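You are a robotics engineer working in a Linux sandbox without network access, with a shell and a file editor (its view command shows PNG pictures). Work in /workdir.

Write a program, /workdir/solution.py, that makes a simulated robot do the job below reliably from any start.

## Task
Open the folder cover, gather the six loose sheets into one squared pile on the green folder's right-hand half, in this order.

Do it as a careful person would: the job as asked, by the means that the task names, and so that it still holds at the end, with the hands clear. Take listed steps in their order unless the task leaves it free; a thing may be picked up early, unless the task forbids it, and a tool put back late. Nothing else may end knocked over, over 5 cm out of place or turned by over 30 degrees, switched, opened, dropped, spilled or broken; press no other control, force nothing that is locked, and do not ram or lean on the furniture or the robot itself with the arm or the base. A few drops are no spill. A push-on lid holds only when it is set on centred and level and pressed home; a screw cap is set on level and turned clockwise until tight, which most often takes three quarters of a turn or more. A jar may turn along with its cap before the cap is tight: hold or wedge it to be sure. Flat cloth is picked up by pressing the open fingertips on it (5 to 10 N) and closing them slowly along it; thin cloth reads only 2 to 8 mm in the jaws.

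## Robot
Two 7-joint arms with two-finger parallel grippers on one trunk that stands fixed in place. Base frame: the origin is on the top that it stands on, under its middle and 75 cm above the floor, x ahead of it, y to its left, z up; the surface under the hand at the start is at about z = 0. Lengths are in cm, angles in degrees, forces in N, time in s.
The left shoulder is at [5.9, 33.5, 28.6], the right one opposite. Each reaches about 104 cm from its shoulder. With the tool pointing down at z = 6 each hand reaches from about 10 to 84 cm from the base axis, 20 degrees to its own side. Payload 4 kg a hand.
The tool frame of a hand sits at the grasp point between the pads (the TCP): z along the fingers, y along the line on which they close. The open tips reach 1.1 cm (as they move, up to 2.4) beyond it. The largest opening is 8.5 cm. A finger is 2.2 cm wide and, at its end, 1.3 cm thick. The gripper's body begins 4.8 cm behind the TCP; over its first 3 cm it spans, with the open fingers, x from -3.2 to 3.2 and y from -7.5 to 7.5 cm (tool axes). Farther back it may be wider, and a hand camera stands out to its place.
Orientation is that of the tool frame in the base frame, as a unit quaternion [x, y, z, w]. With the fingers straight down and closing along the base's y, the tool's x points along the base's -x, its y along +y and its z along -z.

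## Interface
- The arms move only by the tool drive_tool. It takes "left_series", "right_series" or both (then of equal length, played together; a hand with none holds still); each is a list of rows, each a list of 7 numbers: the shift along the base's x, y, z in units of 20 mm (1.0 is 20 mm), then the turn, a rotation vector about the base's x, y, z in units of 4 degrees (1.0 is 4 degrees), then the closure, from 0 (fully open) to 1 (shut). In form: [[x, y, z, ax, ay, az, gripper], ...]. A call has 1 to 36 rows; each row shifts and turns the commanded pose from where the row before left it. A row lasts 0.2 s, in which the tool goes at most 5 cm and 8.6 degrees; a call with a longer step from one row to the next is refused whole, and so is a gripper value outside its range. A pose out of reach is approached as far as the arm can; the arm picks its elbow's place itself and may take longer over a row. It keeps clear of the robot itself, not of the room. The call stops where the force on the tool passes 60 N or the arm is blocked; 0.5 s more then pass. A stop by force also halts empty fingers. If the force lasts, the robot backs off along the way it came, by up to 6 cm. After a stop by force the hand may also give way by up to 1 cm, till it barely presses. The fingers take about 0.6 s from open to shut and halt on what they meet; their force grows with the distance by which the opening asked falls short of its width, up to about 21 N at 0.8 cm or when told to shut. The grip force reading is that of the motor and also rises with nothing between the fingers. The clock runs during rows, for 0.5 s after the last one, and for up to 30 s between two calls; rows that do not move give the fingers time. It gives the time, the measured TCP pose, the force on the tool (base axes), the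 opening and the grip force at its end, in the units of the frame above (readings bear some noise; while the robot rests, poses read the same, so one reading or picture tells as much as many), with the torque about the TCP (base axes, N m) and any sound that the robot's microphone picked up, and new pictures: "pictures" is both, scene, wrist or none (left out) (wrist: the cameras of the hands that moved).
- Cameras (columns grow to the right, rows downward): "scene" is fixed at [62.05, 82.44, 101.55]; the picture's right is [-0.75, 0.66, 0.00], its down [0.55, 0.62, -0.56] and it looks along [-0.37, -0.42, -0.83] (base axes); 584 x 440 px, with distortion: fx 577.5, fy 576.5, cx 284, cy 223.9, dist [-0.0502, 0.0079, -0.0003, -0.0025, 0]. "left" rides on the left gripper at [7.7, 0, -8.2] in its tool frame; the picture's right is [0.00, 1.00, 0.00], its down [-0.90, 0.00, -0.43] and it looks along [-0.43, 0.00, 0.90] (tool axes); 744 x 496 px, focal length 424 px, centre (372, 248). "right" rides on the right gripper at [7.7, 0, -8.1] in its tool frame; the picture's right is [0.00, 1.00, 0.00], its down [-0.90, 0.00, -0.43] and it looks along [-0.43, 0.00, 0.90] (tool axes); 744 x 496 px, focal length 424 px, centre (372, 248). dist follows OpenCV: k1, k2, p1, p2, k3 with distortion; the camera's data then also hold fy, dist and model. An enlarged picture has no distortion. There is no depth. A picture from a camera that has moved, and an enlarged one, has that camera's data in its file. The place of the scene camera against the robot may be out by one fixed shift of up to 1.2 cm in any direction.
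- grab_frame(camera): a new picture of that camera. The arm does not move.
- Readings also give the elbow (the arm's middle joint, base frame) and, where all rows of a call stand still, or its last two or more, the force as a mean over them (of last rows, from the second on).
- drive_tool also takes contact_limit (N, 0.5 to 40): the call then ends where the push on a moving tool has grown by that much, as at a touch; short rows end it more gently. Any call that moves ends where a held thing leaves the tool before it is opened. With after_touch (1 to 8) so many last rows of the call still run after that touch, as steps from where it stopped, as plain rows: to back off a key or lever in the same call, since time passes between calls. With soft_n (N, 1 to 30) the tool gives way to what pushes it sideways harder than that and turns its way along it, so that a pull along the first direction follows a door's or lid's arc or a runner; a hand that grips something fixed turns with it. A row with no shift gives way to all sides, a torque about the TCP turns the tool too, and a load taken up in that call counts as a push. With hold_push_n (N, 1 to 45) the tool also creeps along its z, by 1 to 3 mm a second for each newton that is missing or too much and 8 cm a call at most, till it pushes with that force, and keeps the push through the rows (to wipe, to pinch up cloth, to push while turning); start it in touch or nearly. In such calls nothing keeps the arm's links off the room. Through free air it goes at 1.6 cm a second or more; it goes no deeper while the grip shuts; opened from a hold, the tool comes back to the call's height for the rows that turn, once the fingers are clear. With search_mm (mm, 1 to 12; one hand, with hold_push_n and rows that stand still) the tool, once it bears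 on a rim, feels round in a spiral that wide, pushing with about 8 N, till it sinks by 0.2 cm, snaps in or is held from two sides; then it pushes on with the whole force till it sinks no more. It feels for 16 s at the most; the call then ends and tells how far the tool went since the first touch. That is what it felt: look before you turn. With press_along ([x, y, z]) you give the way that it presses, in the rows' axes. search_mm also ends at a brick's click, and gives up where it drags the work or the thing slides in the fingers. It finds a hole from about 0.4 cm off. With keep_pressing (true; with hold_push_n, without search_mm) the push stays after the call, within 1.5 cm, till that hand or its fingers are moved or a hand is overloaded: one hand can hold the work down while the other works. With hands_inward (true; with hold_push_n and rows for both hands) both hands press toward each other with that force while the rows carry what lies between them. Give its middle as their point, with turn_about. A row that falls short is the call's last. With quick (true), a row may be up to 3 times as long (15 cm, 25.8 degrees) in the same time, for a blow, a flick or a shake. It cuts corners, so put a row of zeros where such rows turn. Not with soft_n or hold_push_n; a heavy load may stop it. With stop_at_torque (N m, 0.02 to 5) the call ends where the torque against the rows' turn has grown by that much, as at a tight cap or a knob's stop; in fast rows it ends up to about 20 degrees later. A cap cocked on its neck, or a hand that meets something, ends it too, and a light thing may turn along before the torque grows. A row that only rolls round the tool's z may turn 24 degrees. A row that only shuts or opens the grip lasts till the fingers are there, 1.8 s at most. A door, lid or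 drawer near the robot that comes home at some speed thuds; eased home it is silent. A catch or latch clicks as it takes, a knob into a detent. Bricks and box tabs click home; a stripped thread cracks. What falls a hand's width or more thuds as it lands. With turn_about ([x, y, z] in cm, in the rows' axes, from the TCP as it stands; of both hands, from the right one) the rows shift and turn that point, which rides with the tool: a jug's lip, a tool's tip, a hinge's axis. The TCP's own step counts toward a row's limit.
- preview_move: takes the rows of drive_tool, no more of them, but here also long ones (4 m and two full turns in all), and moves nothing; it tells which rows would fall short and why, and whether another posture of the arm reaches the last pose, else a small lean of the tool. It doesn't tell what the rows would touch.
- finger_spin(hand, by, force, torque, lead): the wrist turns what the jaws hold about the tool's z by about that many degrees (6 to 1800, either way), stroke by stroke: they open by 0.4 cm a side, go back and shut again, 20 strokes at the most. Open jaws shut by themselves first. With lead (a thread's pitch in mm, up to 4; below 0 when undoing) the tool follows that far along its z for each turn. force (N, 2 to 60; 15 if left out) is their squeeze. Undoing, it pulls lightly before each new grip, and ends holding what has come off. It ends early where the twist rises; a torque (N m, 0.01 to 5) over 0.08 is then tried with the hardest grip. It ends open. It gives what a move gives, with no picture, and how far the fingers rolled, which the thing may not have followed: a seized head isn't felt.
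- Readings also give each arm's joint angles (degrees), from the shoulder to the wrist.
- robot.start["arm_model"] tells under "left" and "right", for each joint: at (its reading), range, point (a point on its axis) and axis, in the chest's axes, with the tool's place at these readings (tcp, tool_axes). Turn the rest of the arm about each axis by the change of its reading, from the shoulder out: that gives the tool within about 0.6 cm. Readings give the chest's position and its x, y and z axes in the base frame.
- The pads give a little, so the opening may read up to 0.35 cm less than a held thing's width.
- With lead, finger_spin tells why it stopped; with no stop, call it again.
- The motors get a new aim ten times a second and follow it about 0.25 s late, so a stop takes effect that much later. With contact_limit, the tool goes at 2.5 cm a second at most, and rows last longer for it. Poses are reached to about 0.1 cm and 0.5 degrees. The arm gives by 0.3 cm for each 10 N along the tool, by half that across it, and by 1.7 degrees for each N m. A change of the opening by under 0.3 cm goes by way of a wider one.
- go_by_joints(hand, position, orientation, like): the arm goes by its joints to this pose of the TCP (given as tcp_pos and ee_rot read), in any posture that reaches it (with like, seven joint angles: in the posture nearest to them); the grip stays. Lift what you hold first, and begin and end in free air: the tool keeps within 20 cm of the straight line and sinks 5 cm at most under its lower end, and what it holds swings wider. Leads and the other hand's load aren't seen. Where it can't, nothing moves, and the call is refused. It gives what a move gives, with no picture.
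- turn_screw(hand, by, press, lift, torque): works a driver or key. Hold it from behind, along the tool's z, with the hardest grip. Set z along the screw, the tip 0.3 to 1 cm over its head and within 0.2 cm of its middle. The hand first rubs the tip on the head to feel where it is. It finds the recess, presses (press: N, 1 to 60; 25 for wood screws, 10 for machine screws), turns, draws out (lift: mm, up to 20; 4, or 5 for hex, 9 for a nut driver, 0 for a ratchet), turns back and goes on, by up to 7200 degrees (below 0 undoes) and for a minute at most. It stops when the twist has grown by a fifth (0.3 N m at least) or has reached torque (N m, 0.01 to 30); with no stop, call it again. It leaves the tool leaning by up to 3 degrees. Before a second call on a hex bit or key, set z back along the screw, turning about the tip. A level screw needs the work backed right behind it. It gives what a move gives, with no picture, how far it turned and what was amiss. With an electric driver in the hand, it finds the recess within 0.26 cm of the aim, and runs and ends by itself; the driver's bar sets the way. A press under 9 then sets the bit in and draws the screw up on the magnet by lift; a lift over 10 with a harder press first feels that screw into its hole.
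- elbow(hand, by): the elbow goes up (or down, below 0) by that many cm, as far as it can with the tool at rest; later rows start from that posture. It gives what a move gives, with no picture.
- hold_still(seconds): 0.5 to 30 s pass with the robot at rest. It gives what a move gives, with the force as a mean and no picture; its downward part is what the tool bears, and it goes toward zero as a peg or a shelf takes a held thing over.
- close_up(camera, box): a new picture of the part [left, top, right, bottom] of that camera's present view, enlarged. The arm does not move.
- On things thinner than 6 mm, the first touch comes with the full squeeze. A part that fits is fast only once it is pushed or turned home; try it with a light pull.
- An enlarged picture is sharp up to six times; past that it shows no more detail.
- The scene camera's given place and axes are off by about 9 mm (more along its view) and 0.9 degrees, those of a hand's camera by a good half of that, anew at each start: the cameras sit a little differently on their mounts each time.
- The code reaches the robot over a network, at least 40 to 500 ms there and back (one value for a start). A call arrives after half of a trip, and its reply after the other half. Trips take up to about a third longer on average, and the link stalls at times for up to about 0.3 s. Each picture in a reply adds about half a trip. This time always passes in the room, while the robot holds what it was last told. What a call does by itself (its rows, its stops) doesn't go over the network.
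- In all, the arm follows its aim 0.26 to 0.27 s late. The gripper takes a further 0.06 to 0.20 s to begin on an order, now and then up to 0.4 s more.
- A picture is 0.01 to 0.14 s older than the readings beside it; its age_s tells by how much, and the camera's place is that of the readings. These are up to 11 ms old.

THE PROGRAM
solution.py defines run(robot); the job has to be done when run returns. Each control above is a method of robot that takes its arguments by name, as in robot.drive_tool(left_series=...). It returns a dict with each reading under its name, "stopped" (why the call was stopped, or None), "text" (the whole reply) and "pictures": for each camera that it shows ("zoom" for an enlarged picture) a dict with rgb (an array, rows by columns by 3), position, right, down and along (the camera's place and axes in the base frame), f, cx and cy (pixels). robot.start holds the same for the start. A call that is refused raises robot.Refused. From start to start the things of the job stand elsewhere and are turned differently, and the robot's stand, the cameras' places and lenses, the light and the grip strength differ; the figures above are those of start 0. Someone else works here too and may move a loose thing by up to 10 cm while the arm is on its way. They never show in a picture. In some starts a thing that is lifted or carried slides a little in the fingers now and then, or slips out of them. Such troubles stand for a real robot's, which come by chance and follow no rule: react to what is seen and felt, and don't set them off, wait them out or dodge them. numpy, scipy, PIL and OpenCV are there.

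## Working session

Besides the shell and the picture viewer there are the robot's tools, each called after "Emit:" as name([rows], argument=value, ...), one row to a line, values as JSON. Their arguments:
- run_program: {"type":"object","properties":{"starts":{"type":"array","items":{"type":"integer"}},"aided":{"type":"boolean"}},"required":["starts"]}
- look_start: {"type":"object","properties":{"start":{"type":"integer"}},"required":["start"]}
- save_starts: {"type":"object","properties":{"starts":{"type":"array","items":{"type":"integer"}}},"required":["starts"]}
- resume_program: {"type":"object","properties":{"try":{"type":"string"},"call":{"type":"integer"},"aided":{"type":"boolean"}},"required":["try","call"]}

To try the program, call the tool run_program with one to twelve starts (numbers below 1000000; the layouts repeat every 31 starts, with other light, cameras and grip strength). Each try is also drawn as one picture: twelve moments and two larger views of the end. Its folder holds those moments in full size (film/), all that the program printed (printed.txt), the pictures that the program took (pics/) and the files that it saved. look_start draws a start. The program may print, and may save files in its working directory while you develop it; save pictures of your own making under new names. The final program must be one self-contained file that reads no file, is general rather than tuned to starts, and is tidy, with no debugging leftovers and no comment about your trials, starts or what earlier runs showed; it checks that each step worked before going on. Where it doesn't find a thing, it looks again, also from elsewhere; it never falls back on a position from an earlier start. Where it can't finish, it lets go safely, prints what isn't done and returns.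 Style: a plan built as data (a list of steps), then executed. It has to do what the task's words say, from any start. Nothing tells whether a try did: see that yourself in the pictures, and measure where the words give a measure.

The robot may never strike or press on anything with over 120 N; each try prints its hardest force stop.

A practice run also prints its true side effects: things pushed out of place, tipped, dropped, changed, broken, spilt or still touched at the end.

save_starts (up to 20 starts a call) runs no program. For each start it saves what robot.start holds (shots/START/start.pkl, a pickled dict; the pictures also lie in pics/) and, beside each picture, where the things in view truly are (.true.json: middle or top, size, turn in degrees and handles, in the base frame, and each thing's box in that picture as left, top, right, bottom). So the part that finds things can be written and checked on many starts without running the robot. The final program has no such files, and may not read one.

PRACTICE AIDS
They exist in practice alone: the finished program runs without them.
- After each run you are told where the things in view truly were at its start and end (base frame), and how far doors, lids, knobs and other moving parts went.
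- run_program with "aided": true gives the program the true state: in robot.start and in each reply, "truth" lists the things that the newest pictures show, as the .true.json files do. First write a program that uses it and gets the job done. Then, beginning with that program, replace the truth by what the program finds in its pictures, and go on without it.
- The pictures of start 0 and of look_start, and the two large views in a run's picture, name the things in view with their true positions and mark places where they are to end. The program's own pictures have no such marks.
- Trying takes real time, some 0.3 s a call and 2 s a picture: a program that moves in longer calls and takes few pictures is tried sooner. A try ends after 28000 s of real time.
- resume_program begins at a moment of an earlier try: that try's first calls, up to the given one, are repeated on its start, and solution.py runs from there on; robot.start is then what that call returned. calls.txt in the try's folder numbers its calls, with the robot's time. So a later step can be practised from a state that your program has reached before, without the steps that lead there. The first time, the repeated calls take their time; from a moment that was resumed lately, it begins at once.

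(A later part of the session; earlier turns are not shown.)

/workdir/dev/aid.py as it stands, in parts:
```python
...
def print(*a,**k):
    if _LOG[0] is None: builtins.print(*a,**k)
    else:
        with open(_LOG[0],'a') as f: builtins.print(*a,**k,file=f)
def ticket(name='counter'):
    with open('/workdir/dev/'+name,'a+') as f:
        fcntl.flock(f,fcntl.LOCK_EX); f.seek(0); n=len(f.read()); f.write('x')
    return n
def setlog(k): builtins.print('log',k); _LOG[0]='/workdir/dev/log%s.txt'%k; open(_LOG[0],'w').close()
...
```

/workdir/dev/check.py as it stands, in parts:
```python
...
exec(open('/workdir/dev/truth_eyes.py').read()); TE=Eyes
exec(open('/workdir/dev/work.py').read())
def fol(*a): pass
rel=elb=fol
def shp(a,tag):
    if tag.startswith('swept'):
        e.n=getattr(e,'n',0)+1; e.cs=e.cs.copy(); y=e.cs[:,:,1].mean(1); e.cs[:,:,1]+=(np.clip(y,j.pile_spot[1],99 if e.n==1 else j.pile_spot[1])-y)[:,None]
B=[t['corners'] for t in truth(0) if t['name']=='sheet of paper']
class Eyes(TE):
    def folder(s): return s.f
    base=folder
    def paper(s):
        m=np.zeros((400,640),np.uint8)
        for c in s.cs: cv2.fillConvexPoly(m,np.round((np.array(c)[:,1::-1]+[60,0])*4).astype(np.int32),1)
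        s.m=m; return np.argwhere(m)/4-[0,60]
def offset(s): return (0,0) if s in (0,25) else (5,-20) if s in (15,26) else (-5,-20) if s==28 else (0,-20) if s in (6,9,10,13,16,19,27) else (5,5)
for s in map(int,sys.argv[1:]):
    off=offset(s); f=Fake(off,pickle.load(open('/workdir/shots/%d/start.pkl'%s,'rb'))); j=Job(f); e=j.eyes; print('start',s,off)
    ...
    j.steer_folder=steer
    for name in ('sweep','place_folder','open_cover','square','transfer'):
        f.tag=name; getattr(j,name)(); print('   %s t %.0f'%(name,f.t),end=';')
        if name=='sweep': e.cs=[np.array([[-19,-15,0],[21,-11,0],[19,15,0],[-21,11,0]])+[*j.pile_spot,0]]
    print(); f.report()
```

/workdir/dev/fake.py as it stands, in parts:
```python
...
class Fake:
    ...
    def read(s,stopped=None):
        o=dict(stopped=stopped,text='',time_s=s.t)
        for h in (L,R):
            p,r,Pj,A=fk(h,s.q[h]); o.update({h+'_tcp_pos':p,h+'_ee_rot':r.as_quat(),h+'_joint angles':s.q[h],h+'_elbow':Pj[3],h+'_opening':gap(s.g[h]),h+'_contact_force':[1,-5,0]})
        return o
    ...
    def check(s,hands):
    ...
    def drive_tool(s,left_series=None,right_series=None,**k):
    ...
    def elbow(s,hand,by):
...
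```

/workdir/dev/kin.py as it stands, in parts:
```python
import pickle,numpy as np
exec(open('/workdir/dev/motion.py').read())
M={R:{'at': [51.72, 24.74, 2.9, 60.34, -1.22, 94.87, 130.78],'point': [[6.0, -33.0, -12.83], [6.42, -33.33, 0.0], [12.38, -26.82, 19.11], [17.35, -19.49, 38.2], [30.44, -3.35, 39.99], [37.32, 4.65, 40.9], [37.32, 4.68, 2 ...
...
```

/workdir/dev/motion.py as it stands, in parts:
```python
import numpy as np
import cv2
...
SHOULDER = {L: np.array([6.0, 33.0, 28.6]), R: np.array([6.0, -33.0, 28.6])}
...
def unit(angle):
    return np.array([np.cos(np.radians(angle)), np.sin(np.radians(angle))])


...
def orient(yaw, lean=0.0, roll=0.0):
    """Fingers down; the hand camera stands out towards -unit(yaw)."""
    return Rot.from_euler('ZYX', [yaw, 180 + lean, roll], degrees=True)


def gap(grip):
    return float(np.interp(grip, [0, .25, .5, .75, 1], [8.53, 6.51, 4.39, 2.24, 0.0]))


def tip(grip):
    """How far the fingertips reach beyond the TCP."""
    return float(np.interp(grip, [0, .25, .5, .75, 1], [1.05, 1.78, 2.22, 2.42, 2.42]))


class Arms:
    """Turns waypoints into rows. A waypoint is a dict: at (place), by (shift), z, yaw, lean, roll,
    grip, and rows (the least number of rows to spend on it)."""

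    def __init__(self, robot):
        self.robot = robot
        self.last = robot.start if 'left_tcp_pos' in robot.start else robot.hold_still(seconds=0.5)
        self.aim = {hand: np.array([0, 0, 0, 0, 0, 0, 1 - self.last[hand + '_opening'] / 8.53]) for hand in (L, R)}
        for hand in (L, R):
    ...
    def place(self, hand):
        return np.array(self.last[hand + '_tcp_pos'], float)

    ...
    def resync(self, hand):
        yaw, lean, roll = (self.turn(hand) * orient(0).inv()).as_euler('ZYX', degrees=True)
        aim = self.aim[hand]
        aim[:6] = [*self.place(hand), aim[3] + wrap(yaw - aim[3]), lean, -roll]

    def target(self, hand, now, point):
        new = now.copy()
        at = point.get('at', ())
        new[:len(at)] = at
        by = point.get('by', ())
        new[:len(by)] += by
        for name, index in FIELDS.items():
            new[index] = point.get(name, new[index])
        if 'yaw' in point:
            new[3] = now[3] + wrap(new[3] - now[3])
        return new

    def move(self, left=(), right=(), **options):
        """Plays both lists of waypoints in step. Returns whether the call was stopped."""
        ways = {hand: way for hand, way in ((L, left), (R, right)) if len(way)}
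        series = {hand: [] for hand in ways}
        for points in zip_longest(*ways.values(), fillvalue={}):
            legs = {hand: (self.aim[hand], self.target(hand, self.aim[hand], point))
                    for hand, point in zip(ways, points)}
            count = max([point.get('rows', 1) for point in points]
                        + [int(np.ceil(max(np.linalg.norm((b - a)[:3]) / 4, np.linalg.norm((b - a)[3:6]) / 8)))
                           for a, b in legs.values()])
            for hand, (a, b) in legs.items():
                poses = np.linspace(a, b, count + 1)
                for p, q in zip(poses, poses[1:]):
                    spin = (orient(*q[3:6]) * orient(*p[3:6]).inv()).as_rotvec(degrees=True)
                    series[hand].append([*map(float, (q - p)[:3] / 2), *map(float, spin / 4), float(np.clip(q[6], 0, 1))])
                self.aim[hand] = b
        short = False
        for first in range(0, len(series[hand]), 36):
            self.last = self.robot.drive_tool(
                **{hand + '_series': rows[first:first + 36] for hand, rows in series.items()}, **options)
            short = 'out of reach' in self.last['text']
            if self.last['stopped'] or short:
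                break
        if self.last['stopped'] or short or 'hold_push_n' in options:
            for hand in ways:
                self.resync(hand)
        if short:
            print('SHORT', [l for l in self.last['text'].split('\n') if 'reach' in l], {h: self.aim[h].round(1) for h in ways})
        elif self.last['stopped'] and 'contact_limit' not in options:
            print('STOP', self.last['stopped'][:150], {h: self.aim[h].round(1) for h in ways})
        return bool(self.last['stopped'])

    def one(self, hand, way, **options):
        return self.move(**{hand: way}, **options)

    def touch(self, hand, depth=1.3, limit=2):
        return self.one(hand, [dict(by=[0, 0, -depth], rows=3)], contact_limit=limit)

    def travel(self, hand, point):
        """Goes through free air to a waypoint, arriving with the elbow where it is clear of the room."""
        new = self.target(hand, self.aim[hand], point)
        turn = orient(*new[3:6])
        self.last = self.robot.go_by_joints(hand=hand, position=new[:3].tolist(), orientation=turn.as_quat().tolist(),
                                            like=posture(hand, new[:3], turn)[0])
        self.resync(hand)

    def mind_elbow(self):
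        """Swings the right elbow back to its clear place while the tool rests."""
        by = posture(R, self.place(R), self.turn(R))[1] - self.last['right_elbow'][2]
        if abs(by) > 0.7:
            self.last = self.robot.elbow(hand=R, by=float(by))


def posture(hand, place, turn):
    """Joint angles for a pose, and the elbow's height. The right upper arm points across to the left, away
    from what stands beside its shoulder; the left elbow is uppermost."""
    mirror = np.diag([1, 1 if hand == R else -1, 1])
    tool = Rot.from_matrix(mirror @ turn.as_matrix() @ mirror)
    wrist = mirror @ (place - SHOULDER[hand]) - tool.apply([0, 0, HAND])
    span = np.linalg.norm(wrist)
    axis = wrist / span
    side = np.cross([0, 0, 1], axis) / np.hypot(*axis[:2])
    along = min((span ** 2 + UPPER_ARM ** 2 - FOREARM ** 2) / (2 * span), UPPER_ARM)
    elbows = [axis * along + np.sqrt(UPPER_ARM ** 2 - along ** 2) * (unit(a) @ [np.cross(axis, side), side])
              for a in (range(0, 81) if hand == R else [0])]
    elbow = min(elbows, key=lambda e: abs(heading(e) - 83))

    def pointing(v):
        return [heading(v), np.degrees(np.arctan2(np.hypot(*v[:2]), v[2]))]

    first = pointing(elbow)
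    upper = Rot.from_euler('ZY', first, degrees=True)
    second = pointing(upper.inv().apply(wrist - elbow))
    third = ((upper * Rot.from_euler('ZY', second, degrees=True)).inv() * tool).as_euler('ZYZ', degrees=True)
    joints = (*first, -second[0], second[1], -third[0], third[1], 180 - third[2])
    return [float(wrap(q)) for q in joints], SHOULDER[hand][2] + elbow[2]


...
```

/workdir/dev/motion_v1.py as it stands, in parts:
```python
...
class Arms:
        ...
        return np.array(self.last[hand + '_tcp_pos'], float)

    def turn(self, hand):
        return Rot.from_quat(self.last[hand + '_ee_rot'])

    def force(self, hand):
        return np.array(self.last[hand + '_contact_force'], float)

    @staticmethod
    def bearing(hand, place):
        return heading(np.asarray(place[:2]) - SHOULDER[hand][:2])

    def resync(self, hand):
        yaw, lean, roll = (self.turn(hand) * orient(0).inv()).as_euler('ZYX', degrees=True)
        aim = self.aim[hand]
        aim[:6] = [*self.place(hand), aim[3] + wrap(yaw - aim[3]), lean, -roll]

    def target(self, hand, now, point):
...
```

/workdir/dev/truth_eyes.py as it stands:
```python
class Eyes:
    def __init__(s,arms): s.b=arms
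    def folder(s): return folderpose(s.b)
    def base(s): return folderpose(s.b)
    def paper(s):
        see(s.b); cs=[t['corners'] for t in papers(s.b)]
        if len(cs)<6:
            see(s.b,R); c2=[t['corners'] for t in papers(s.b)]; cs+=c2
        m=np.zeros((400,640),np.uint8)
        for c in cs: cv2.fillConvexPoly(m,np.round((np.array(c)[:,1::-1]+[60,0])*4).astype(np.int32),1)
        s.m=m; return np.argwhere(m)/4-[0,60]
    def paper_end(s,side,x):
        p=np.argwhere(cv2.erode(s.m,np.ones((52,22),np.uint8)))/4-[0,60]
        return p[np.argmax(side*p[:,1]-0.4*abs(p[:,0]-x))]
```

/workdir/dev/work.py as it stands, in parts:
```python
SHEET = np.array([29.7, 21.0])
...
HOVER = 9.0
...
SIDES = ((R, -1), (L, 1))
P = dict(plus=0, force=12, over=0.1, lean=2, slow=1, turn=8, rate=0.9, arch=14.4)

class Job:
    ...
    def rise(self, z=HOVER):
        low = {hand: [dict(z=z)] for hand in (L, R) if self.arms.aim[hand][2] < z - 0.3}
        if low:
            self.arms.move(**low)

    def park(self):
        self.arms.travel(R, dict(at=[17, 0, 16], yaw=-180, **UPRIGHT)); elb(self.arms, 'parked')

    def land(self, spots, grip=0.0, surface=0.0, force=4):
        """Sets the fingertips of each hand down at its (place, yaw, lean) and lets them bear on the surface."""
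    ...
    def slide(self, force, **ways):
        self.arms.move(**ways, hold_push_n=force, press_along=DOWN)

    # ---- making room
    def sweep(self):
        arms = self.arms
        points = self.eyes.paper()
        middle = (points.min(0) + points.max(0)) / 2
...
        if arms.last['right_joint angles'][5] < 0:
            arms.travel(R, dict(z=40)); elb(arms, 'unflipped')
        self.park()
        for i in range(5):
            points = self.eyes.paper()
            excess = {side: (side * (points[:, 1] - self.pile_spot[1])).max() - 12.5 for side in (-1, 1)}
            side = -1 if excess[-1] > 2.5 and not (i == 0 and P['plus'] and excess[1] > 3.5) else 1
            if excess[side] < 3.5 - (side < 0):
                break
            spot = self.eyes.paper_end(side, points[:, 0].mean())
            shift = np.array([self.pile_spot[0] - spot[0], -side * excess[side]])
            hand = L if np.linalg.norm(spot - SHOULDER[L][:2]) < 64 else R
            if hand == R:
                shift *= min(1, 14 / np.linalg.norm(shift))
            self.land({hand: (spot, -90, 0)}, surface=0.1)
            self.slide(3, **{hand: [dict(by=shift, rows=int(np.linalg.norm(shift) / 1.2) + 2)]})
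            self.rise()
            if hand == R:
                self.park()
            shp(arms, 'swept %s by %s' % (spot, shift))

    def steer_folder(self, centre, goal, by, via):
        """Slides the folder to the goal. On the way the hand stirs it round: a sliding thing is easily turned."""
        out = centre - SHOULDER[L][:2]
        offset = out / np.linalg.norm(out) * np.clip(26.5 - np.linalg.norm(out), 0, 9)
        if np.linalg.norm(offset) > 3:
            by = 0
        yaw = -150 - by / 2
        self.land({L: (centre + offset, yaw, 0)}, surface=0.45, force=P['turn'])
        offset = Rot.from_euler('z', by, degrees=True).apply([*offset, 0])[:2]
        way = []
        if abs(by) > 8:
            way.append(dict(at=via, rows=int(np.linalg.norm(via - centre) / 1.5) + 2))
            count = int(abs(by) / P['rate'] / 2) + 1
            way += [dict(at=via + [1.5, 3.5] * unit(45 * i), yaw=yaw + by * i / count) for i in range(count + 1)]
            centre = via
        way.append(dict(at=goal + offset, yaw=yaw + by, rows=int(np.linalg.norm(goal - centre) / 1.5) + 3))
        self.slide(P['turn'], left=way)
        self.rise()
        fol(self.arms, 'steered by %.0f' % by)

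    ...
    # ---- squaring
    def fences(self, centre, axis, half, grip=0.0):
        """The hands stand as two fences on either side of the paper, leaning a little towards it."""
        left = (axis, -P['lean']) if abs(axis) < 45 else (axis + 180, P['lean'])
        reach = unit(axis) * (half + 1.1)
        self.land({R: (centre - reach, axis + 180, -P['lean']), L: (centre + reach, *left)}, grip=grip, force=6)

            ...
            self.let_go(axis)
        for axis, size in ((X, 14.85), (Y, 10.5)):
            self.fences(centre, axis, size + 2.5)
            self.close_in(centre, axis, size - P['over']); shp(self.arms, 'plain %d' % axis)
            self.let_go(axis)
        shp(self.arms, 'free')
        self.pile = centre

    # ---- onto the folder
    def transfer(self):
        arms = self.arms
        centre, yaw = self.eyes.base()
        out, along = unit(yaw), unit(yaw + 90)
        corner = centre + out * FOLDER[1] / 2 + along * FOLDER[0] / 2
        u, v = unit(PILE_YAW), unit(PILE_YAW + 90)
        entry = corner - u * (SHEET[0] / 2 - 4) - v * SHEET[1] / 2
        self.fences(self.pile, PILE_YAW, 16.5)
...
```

View /workdir/runs/021_start2/film.png

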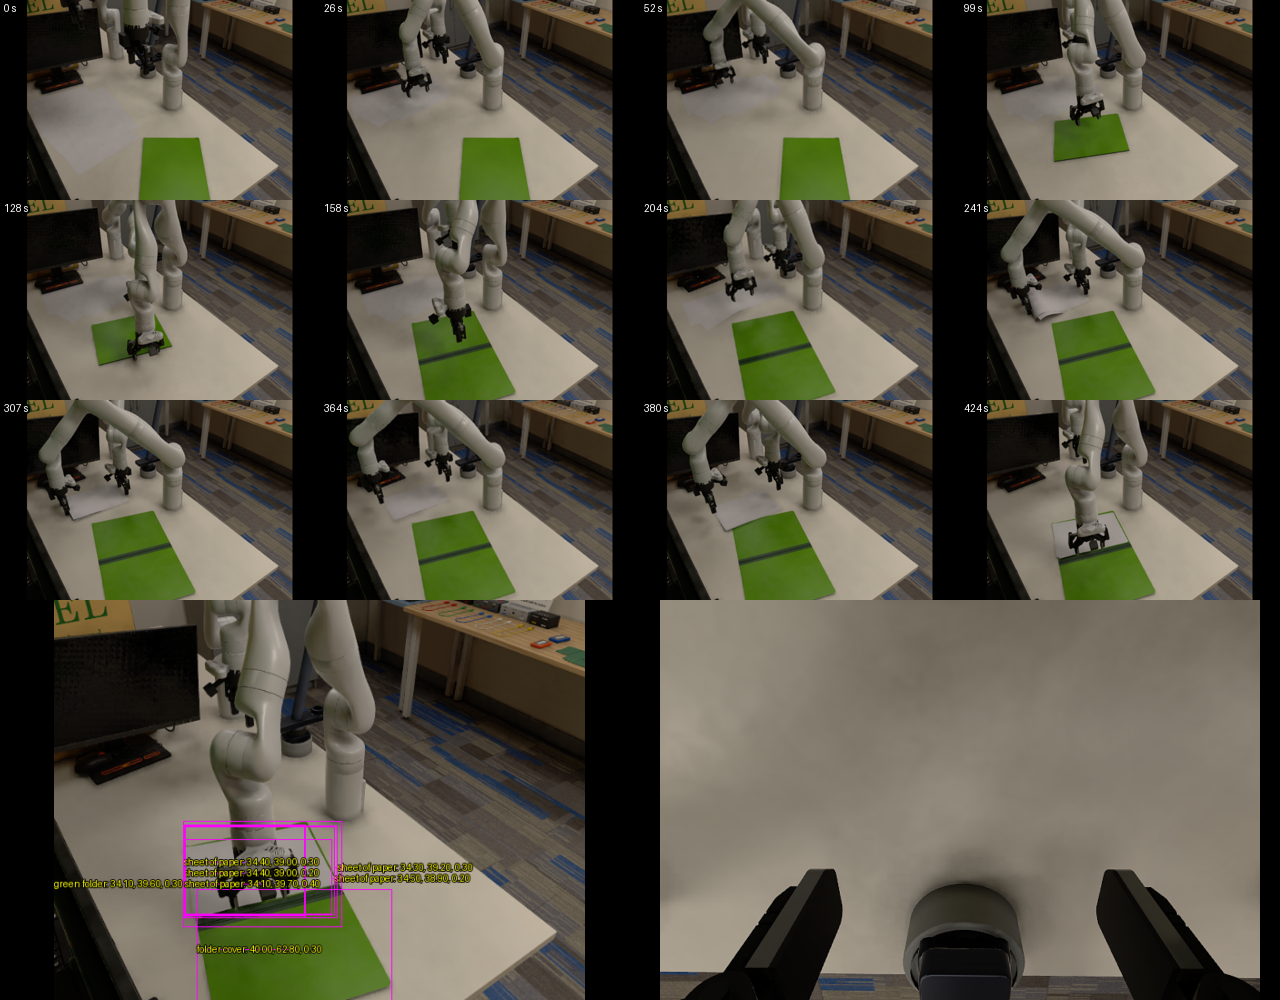

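```bash
cd /workdir; python - <<'E'
s=open('dev/motion.py').read()
i=s.index("    def move(self"); j=s.index("    def one(self")
s=s[:i]+'''    def move(self, left=(), right=(), **options):
        """Plays both lists of waypoints in step."""
        ways = {hand: way for hand, way in ((L, left), (R, right)) if len(way)}
        poses = {hand: [self.aim[hand]] for hand in ways}
        for points in zip_longest(*ways.values(), fillvalue={}):
            legs = {hand: (poses[hand][-1], self.target(poses[hand][-1], point)) for hand, point in zip(ways, points)}
            count = max([point.get('rows', 1) for point in points] + [least_rows(a, b) for a, b in legs.values()])
            for hand, (a, b) in legs.items():
                poses[hand] += list(np.linspace(a, b, count + 1)[1:])
        done, total = 0, len(poses[hand]) - 1
        while done < total:
            part = {hand: poses[hand][done:done + 37] for hand in ways}
            self.last = self.robot.drive_tool(
                **{hand + '_series': [row(a, b) for a, b in zip(way, way[1:])] for hand, way in part.items()}, **options)
            stopped, short = self.last['stopped'] or '', 'out of reach' in self.last['text']
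            brushed = re.search(r'row (\\d+).*held thing left', stopped)
            done += int(brushed[1]) if brushed else 36
            for hand in ways:
                self.aim[hand] = poses[hand][min(done, total)].copy()
                if stopped or short or 'hold_push_n' in options:
                    self.resync(hand)
            if brushed:     # paper that slips off a finger ends the call: take up the way again
                print('BRUSHED', stopped[:40])
                for hand in ways:
                    rest = np.array(poses[hand][min(done, total):])
                    if 'hold_push_n' in options:
                        rest[:, 2] += self.aim[hand][2] - rest[0, 2]
                    poses[hand] = [*np.linspace(self.aim[hand], rest[0], 3), *rest[1:]]
                done, total = 0, len(poses[hand]) - 1
            elif short or stopped:
                print('SHORT' if short else 'STOP', stopped[:150], [l for l in self.last['text'].split('\\n') if 'reach' in l], {h: self.aim[h].round(1) for h in ways})
                return

'''+s[j:]
s=s.replace("    def target(self, hand, now, point):","    @staticmethod\n    def target(now, point):").replace("self.target(hand, self.aim[hand], point)","self.target(self.aim[hand], point)")
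s=s.replace("class Arms:",'''def least_rows(a, b):
    return int(np.ceil(max(np.linalg.norm((b - a)[:3]) / 4, np.linalg.norm((b - a)[3:6]) / 8)))


def row(a, b):
    spin = (orient(*b[3:6]) * orient(*a[3:6]).inv()).as_rotvec(degrees=True)
    return [*map(float, (b - a)[:3] / 2), *map(float, spin / 4), float(np.clip(b[6], 0, 1))]


class Arms:''')
s=s.replace("import numpy as np","import re\nimport numpy as np")
i=s.index("    def touch(self"); j=s.index("    def travel(self"); s=s[:i]+s[j:]
i=s.index("    def mind_elbow(self"); j=s.index("def posture(hand"); s=s[:i]+"\n"+s[j:]
s=s.replace("like=posture(hand, new[:3], turn)[0])","like=posture(hand, new[:3], turn))").replace("for q in joints], SHOULDER[hand][2] + elbow[2]","for q in joints]").replace("Joint angles for a pose, and the elbow's height.","Joint angles for a pose.")
open('dev/motion.py','w').write(s)

s=open('dev/work.py').read()
i=s.index("    def sweep(self):"); j=s.index("    def steer_folder")
s=s[:i]+'''    def sweep(self):
        arms = self.arms
        points = self.eyes.paper()
        middle = (points.min(0) + points.max(0)) / 2
        self.base_spot = np.clip(middle + [-10, 26], [32, 38], [34, 40])
        self.pile_spot = self.base_spot + [3, -33]
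        if arms.last['right_joint angles'][5] < 0:
            arms.travel(R, dict(z=40))
        spot = self.eyes.paper_end(-1, middle[0])
        hand = L if spot[1] > -12.5 else R
        if hand == L:
            self.park()
        self.land({hand: (spot, -90, 0)}, surface=0.1)
        self.slide(3, **{hand: [dict(by=[self.pile_spot[0] + 1 - spot[0], 11], rows=12)]})
        self.rise()
        shp(arms, 'drawn in')
        points = self.eyes.paper()
        x = points[:, 0].mean()
        if hand == L:
            arms.travel(L, dict(at=[x, 25, HOVER]))
        if P['gather'] == 'press':
            ends = {hand: self.eyes.paper_end(side, x) for hand, side in SIDES}
            self.land({hand: (ends[hand], -90, 0) for hand in ends}, surface=0.1)
            goals = {hand: np.array([self.pile_spot[0] + 1, self.pile_spot[1] + side * 12.5]) for hand, side in SIDES}
            goals[R][1] = np.clip(goals[R][1], ends[R][1], ends[R][1] + 10)
            goals[L][1] = goals[R][1] + 25
            self.slide(3, **{hand: [dict(at=goals[hand], rows=22)] for hand in ends})
            self.rise()
            shp(arms, 'pressed')
        self.align(90, P['first'])

'''+s[j:]
i=s.index("    def fences(self"); j=s.index("    # ---- onto the folder")
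s=s[:i]+'''    def fences(self, centre, axis, half):
        """The hands stand as two fences on either side of the paper, leaning a little towards it."""
        self.land({hand: (centre + side * unit(axis) * (half + 1.1), axis + 90 - 90 * side, -P['lean']) for hand, side in SIDES}, force=6)

    def squeeze(self, axis, stages, force=None):
        """Moves both fences through stages (centre, half of their distance, grip, rows)."""
        ways = {hand: [dict()] for hand in (L, R)}
        before = 0
        for centre, half, grip, rows in stages:
            for hand, side in SIDES:
                ways[hand].append(dict(at=centre + side * unit(axis) * (half + 1.1), by=[0, 0, tip(grip) - tip(before)], grip=grip, rows=rows))
            before = grip
        self.slide(force or P['force'], **ways)

    def approach(self, centre, axis, half):
        travel = max(np.linalg.norm(self.arms.place(hand)[:2] - centre - side * unit(axis) * (half + 1.1)) for hand, side in SIDES)
        return [(centre, half, 0, int(travel / P['step']) + 2)]

    @staticmethod
    def stroke(centre, size, slack):
        """The fingers of both fences part along a circle: this turns each sheet to within slack degrees of square."""
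        def wide(grip):
            return gap(grip) / 2 + 0.8
        radius = np.hypot((size + wide(0) * unit(slack)[1]) / unit(slack)[0] - P['over'], wide(0))
        grips = np.linspace(P['narrow'], 0, 9)
        halves = np.sqrt(radius ** 2 - np.array([wide(g) for g in grips]) ** 2)
        return ([(centre, halves[0] + 0.3, 0, 2), (centre, halves[0] + 0.3, grips[0], 4)]
                + [(centre, half, grip, P['slow']) for half, grip in zip(halves, grips)] + [(centre, halves[-1], 0, 2)])

    def let_go(self, axis, by=1.0):
        self.slide(4, **{hand: [dict(by=side * unit(axis) * by, rows=4)] for hand, side in SIDES})
        self.rise()

    def extent(self, axis):
        axes = np.array([unit(axis), unit(axis + 90)])
        points = self.eyes.paper() @ axes.T
        across = (points[:, 1].min() + points[:, 1].max()) / 2
        near = points[abs(points[:, 1] - across) < 7, 0]
        return np.array([(near.min() + near.max()) / 2, across]) @ axes, np.ptp(near) / 2

    def align(self, axis, slacks, ends=False):
        size = SHEET[int(abs(axis) > 45)] / 2
        centre, half = self.extent(axis)
        self.fences(centre, axis, half + 1.3)
        goal = centre + unit(axis) * np.clip((self.pile_spot - centre) @ unit(axis), -3 - half + size, 3 + half - size)
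        self.squeeze(axis, self.approach(goal, axis, min(half, size + (3 if size < 12 else 1.2))), 6); shp(self.arms, 'closed %d' % axis)
        for slack in slacks:
            self.squeeze(axis, self.stroke(goal, size, slack)); shp(self.arms, 'stroke %d/%d' % (axis, slack))
        if not slacks:
            self.squeeze(axis, self.approach(goal, axis, size - P['over']) + [(goal, size - P['over'], 0, 2)]); shp(self.arms, 'plain %d' % axis)
        if ends:
            for offset in (-8, 8, -8):
                spot = goal + unit(axis + 90) * offset
                self.squeeze(axis, [(goal, size + 0.8, 0, 3), (spot, size + 0.8, 0, 6), (spot, size - P['over'], 0, 4), (spot, size - P['over'], 0, 2), (spot, size + 0.8, 0, 3)])
                shp(self.arms, 'end %d' % offset)
        self.let_go(axis)
        self.pile = goal

    def square(self):
        self.align(0, P['second'])
        self.align(90, (3, 0, 0), P['ends'])
        self.align(0, ())
        shp(self.arms, 'free')

'''+s[j:]
s=s.replace("P = dict(plus=0, ","P = dict(gather='fence', first=(14, 5, 0), second=(0,), narrow=0.7, step=0.7, ends=True, ")
s=s.replace("arms.mind_elbow(); ","")
open('dev/work.py','w').write(s)
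E
cat > solution.py <<'E'
for _f in ('motion','aid','truth_eyes','work'): exec(open('/workdir/dev/%s.py'%_f).read())
VAR=[dict(),dict(gather='press'),dict(lean=0,second=()),dict(gather='press',lean=0,over=0.2),dict(over=0.0,slow=2,second=()),dict(gather='press',lean=-2,narrow=0.5,second=()),dict(lean=0,force=6,over=0.2,first=(10,0,0))]
def run(robot):
    k=ticket(); setlog(k); P.update(VAR[k%len(VAR)]); print(VAR[k%len(VAR)])
    j=Job(robot); shp(j.arms,'start')
    try:
        j.sweep(); j.square()
    except robot.Refused as e: print('REFUSED',e,j.arms.aim)
E
python - <<'E'
s=open('/workdir/dev/check.py').read()
i=s.index("def shp(a,tag):"); j=s.index("B=[t[")
s=s[:i]+'''def shp(a,tag):
    e.cs=e.cs.copy(); c=e.cs.mean(1)
    if tag=='drawn in': e.cs[:,:,:2]+=(np.array([[-.7,1.6],[-3,4.7],[-7.3,11],[-6,8],[-2.5,6],[-6,9]]))[:,None]
    if tag=='pressed': e.cs[:,:,1]+=(np.clip(c[:,1],0,a.place(L)[1]-7)-c[:,1])[:,None]
    if tag=='closed 90': e.cs[:,:,1]+=((a.place(L)[1]+a.place(R)[1])/2-c[:,1])[:,None]
    if tag=='closed 0': e.cs[:,:,0]+=((a.place(L)[0]+a.place(R)[0])/2-c[:,0])[:,None]
'''+s[j:]
s=s.replace("        if name=='sweep': e.cs=","        if 0: e.cs=").replace("('sweep','place_folder','open_cover','square','transfer')","os.environ.get('ST','sweep,place_folder,open_cover,square,transfer').split(',')").replace("for s in map(int","import os; P.update(eval(os.environ.get('P','{}')))\nfor s in map(int")
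open('/workdir/dev/check.py','w').write(s)
E
rm -f dev/counter dev/log*.txt; export ST=sweep,square; (python dev/check.py 0 1 9 > /tmp/c1.txt 2>&1 & P="dict(gather='press')" python dev/check.py 0 1 9 > /tmp/c2.txt 2>&1; wait); cat /tmp/c1.txt /tmp/c2.txt
```

```text
start 0 (0, 0)
   sweep t 51;   square t 127;
   ('sweep', 'r rmon') (1.5, ('upper', [17.0, 0.0, 16.0]))
   ('sweep', 'arms') (1.0, ('cam', 'cam', [38.0, 18.0, 1.0], [38.0, -5.0, 1.0]))
   ('square', 'r rmon') (0.2, ('upper', [44.0, -7.0, 1.0]))
   ('square', 'r pole') (-0.8, ('upper', [28.0, -5.0, 1.0]))
   ('square', 'arms') (1.0, ('cam', 'cam', [36.0, 18.0, 1.0], [36.0, -5.0, 1.0]))
   ('square', 'l keyb') (1.7, ('body', [63.0, 7.0, 1.0]))
   time 127 calls 47
start 1 (5, 5)
   sweep t 52;   square t 130;
   ('sweep', 'arms') (1.0, ('cam', 'cam', [43.0, 19.0, 1.0], [43.0, -4.0, 1.0]))
   ('square', 'r pole') (-0.7, ('upper', [29.0, -4.0, 1.0]))
   ('square', 'arms') (1.0, ('cam', 'cam', [37.0, 18.0, 1.0], [37.0, -5.0, 1.0]))
   ('square', 'l keyb') (1.7, ('body', [68.0, 7.0, 1.0]))
   time 130 calls 47
start 9 (0, -20)
   sweep t 42;   square t 119;
   ('sweep', 'arms') (1.0, ('cam', 'cam', [38.0, 16.0, 1.0], [38.0, -7.0, 1.0]))
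   ('square', 'r pole') (-0.9, ('upper', [28.0, -6.0, 1.0]))
   ('square', 'arms') (1.0, ('cam', 'cam', [36.0, 16.0, 1.0], [36.0, -6.0, 1.0]))
   ('square', 'l keyb') (1.7, ('body', [63.0, 5.0, 1.0]))
   time 119 calls 44
start 0 (0, 0)
   sweep t 62;   square t 138;
   ('sweep', 'r rmon') (1.5, ('upper', [17.0, 0.0, 16.0]))
   ('sweep', 'arms') (1.0, ('cam', 'cam', [38.0, 18.0, 1.0], [38.0, -5.0, 1.0]))
   ('square', 'r rmon') (0.2, ('upper', [44.0, -7.0, 1.0]))
   ('square', 'r pole') (-0.8, ('upper', [28.0, -5.0, 1.0]))
   ('square', 'arms') (1.0, ('cam', 'cam', [36.0, 18.0, 1.0], [36.0, -5.0, 1.0]))
   ('square', 'l keyb') (1.7, ('body', [63.0, 7.0, 1.0]))
   time 138 calls 52
start 1 (5, 5)
   sweep t 63;   square t 141;
   ('sweep', 'r pole') (0.2, ('upper', [43.0, -2.0, 9.0]))
   ('sweep', 'arms') (1.0, ('cam', 'cam', [43.0, 19.0, 1.0], [43.0, -4.0, 1.0]))
   ('square', 'r pole') (-0.7, ('upper', [29.0, -4.0, 1.0]))
   ('square', 'arms') (1.0, ('cam', 'cam', [37.0, 18.0, 1.0], [37.0, -5.0, 1.0]))
   ('square', 'l keyb') (1.7, ('body', [68.0, 8.0, 1.0]))
   time 141 calls 52
start 9 (0, -20)
   sweep t 54;   square t 131;
   ('sweep', 'arms') (1.0, ('cam', 'cam', [38.0, 17.0, 1.0], [38.0, -7.0, 1.0]))
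   ('square', 'r pole') (-0.9, ('upper', [28.0, -6.0, 1.0]))
   ('square', 'arms') (1.0, ('cam', 'cam', [36.0, 16.0, 1.0], [36.0, -6.0, 1.0]))
   ('square', 'l keyb') (1.7, ('body', [63.0, 5.0, 1.0]))
   time 131 calls 50
```

```bash
cd /workdir; sed -i 's/for offset in (-8, 8, -8)/for offset in (-6, 6, -6)/' dev/work.py; rm -f dev/counter
```

```text
(no output)
```

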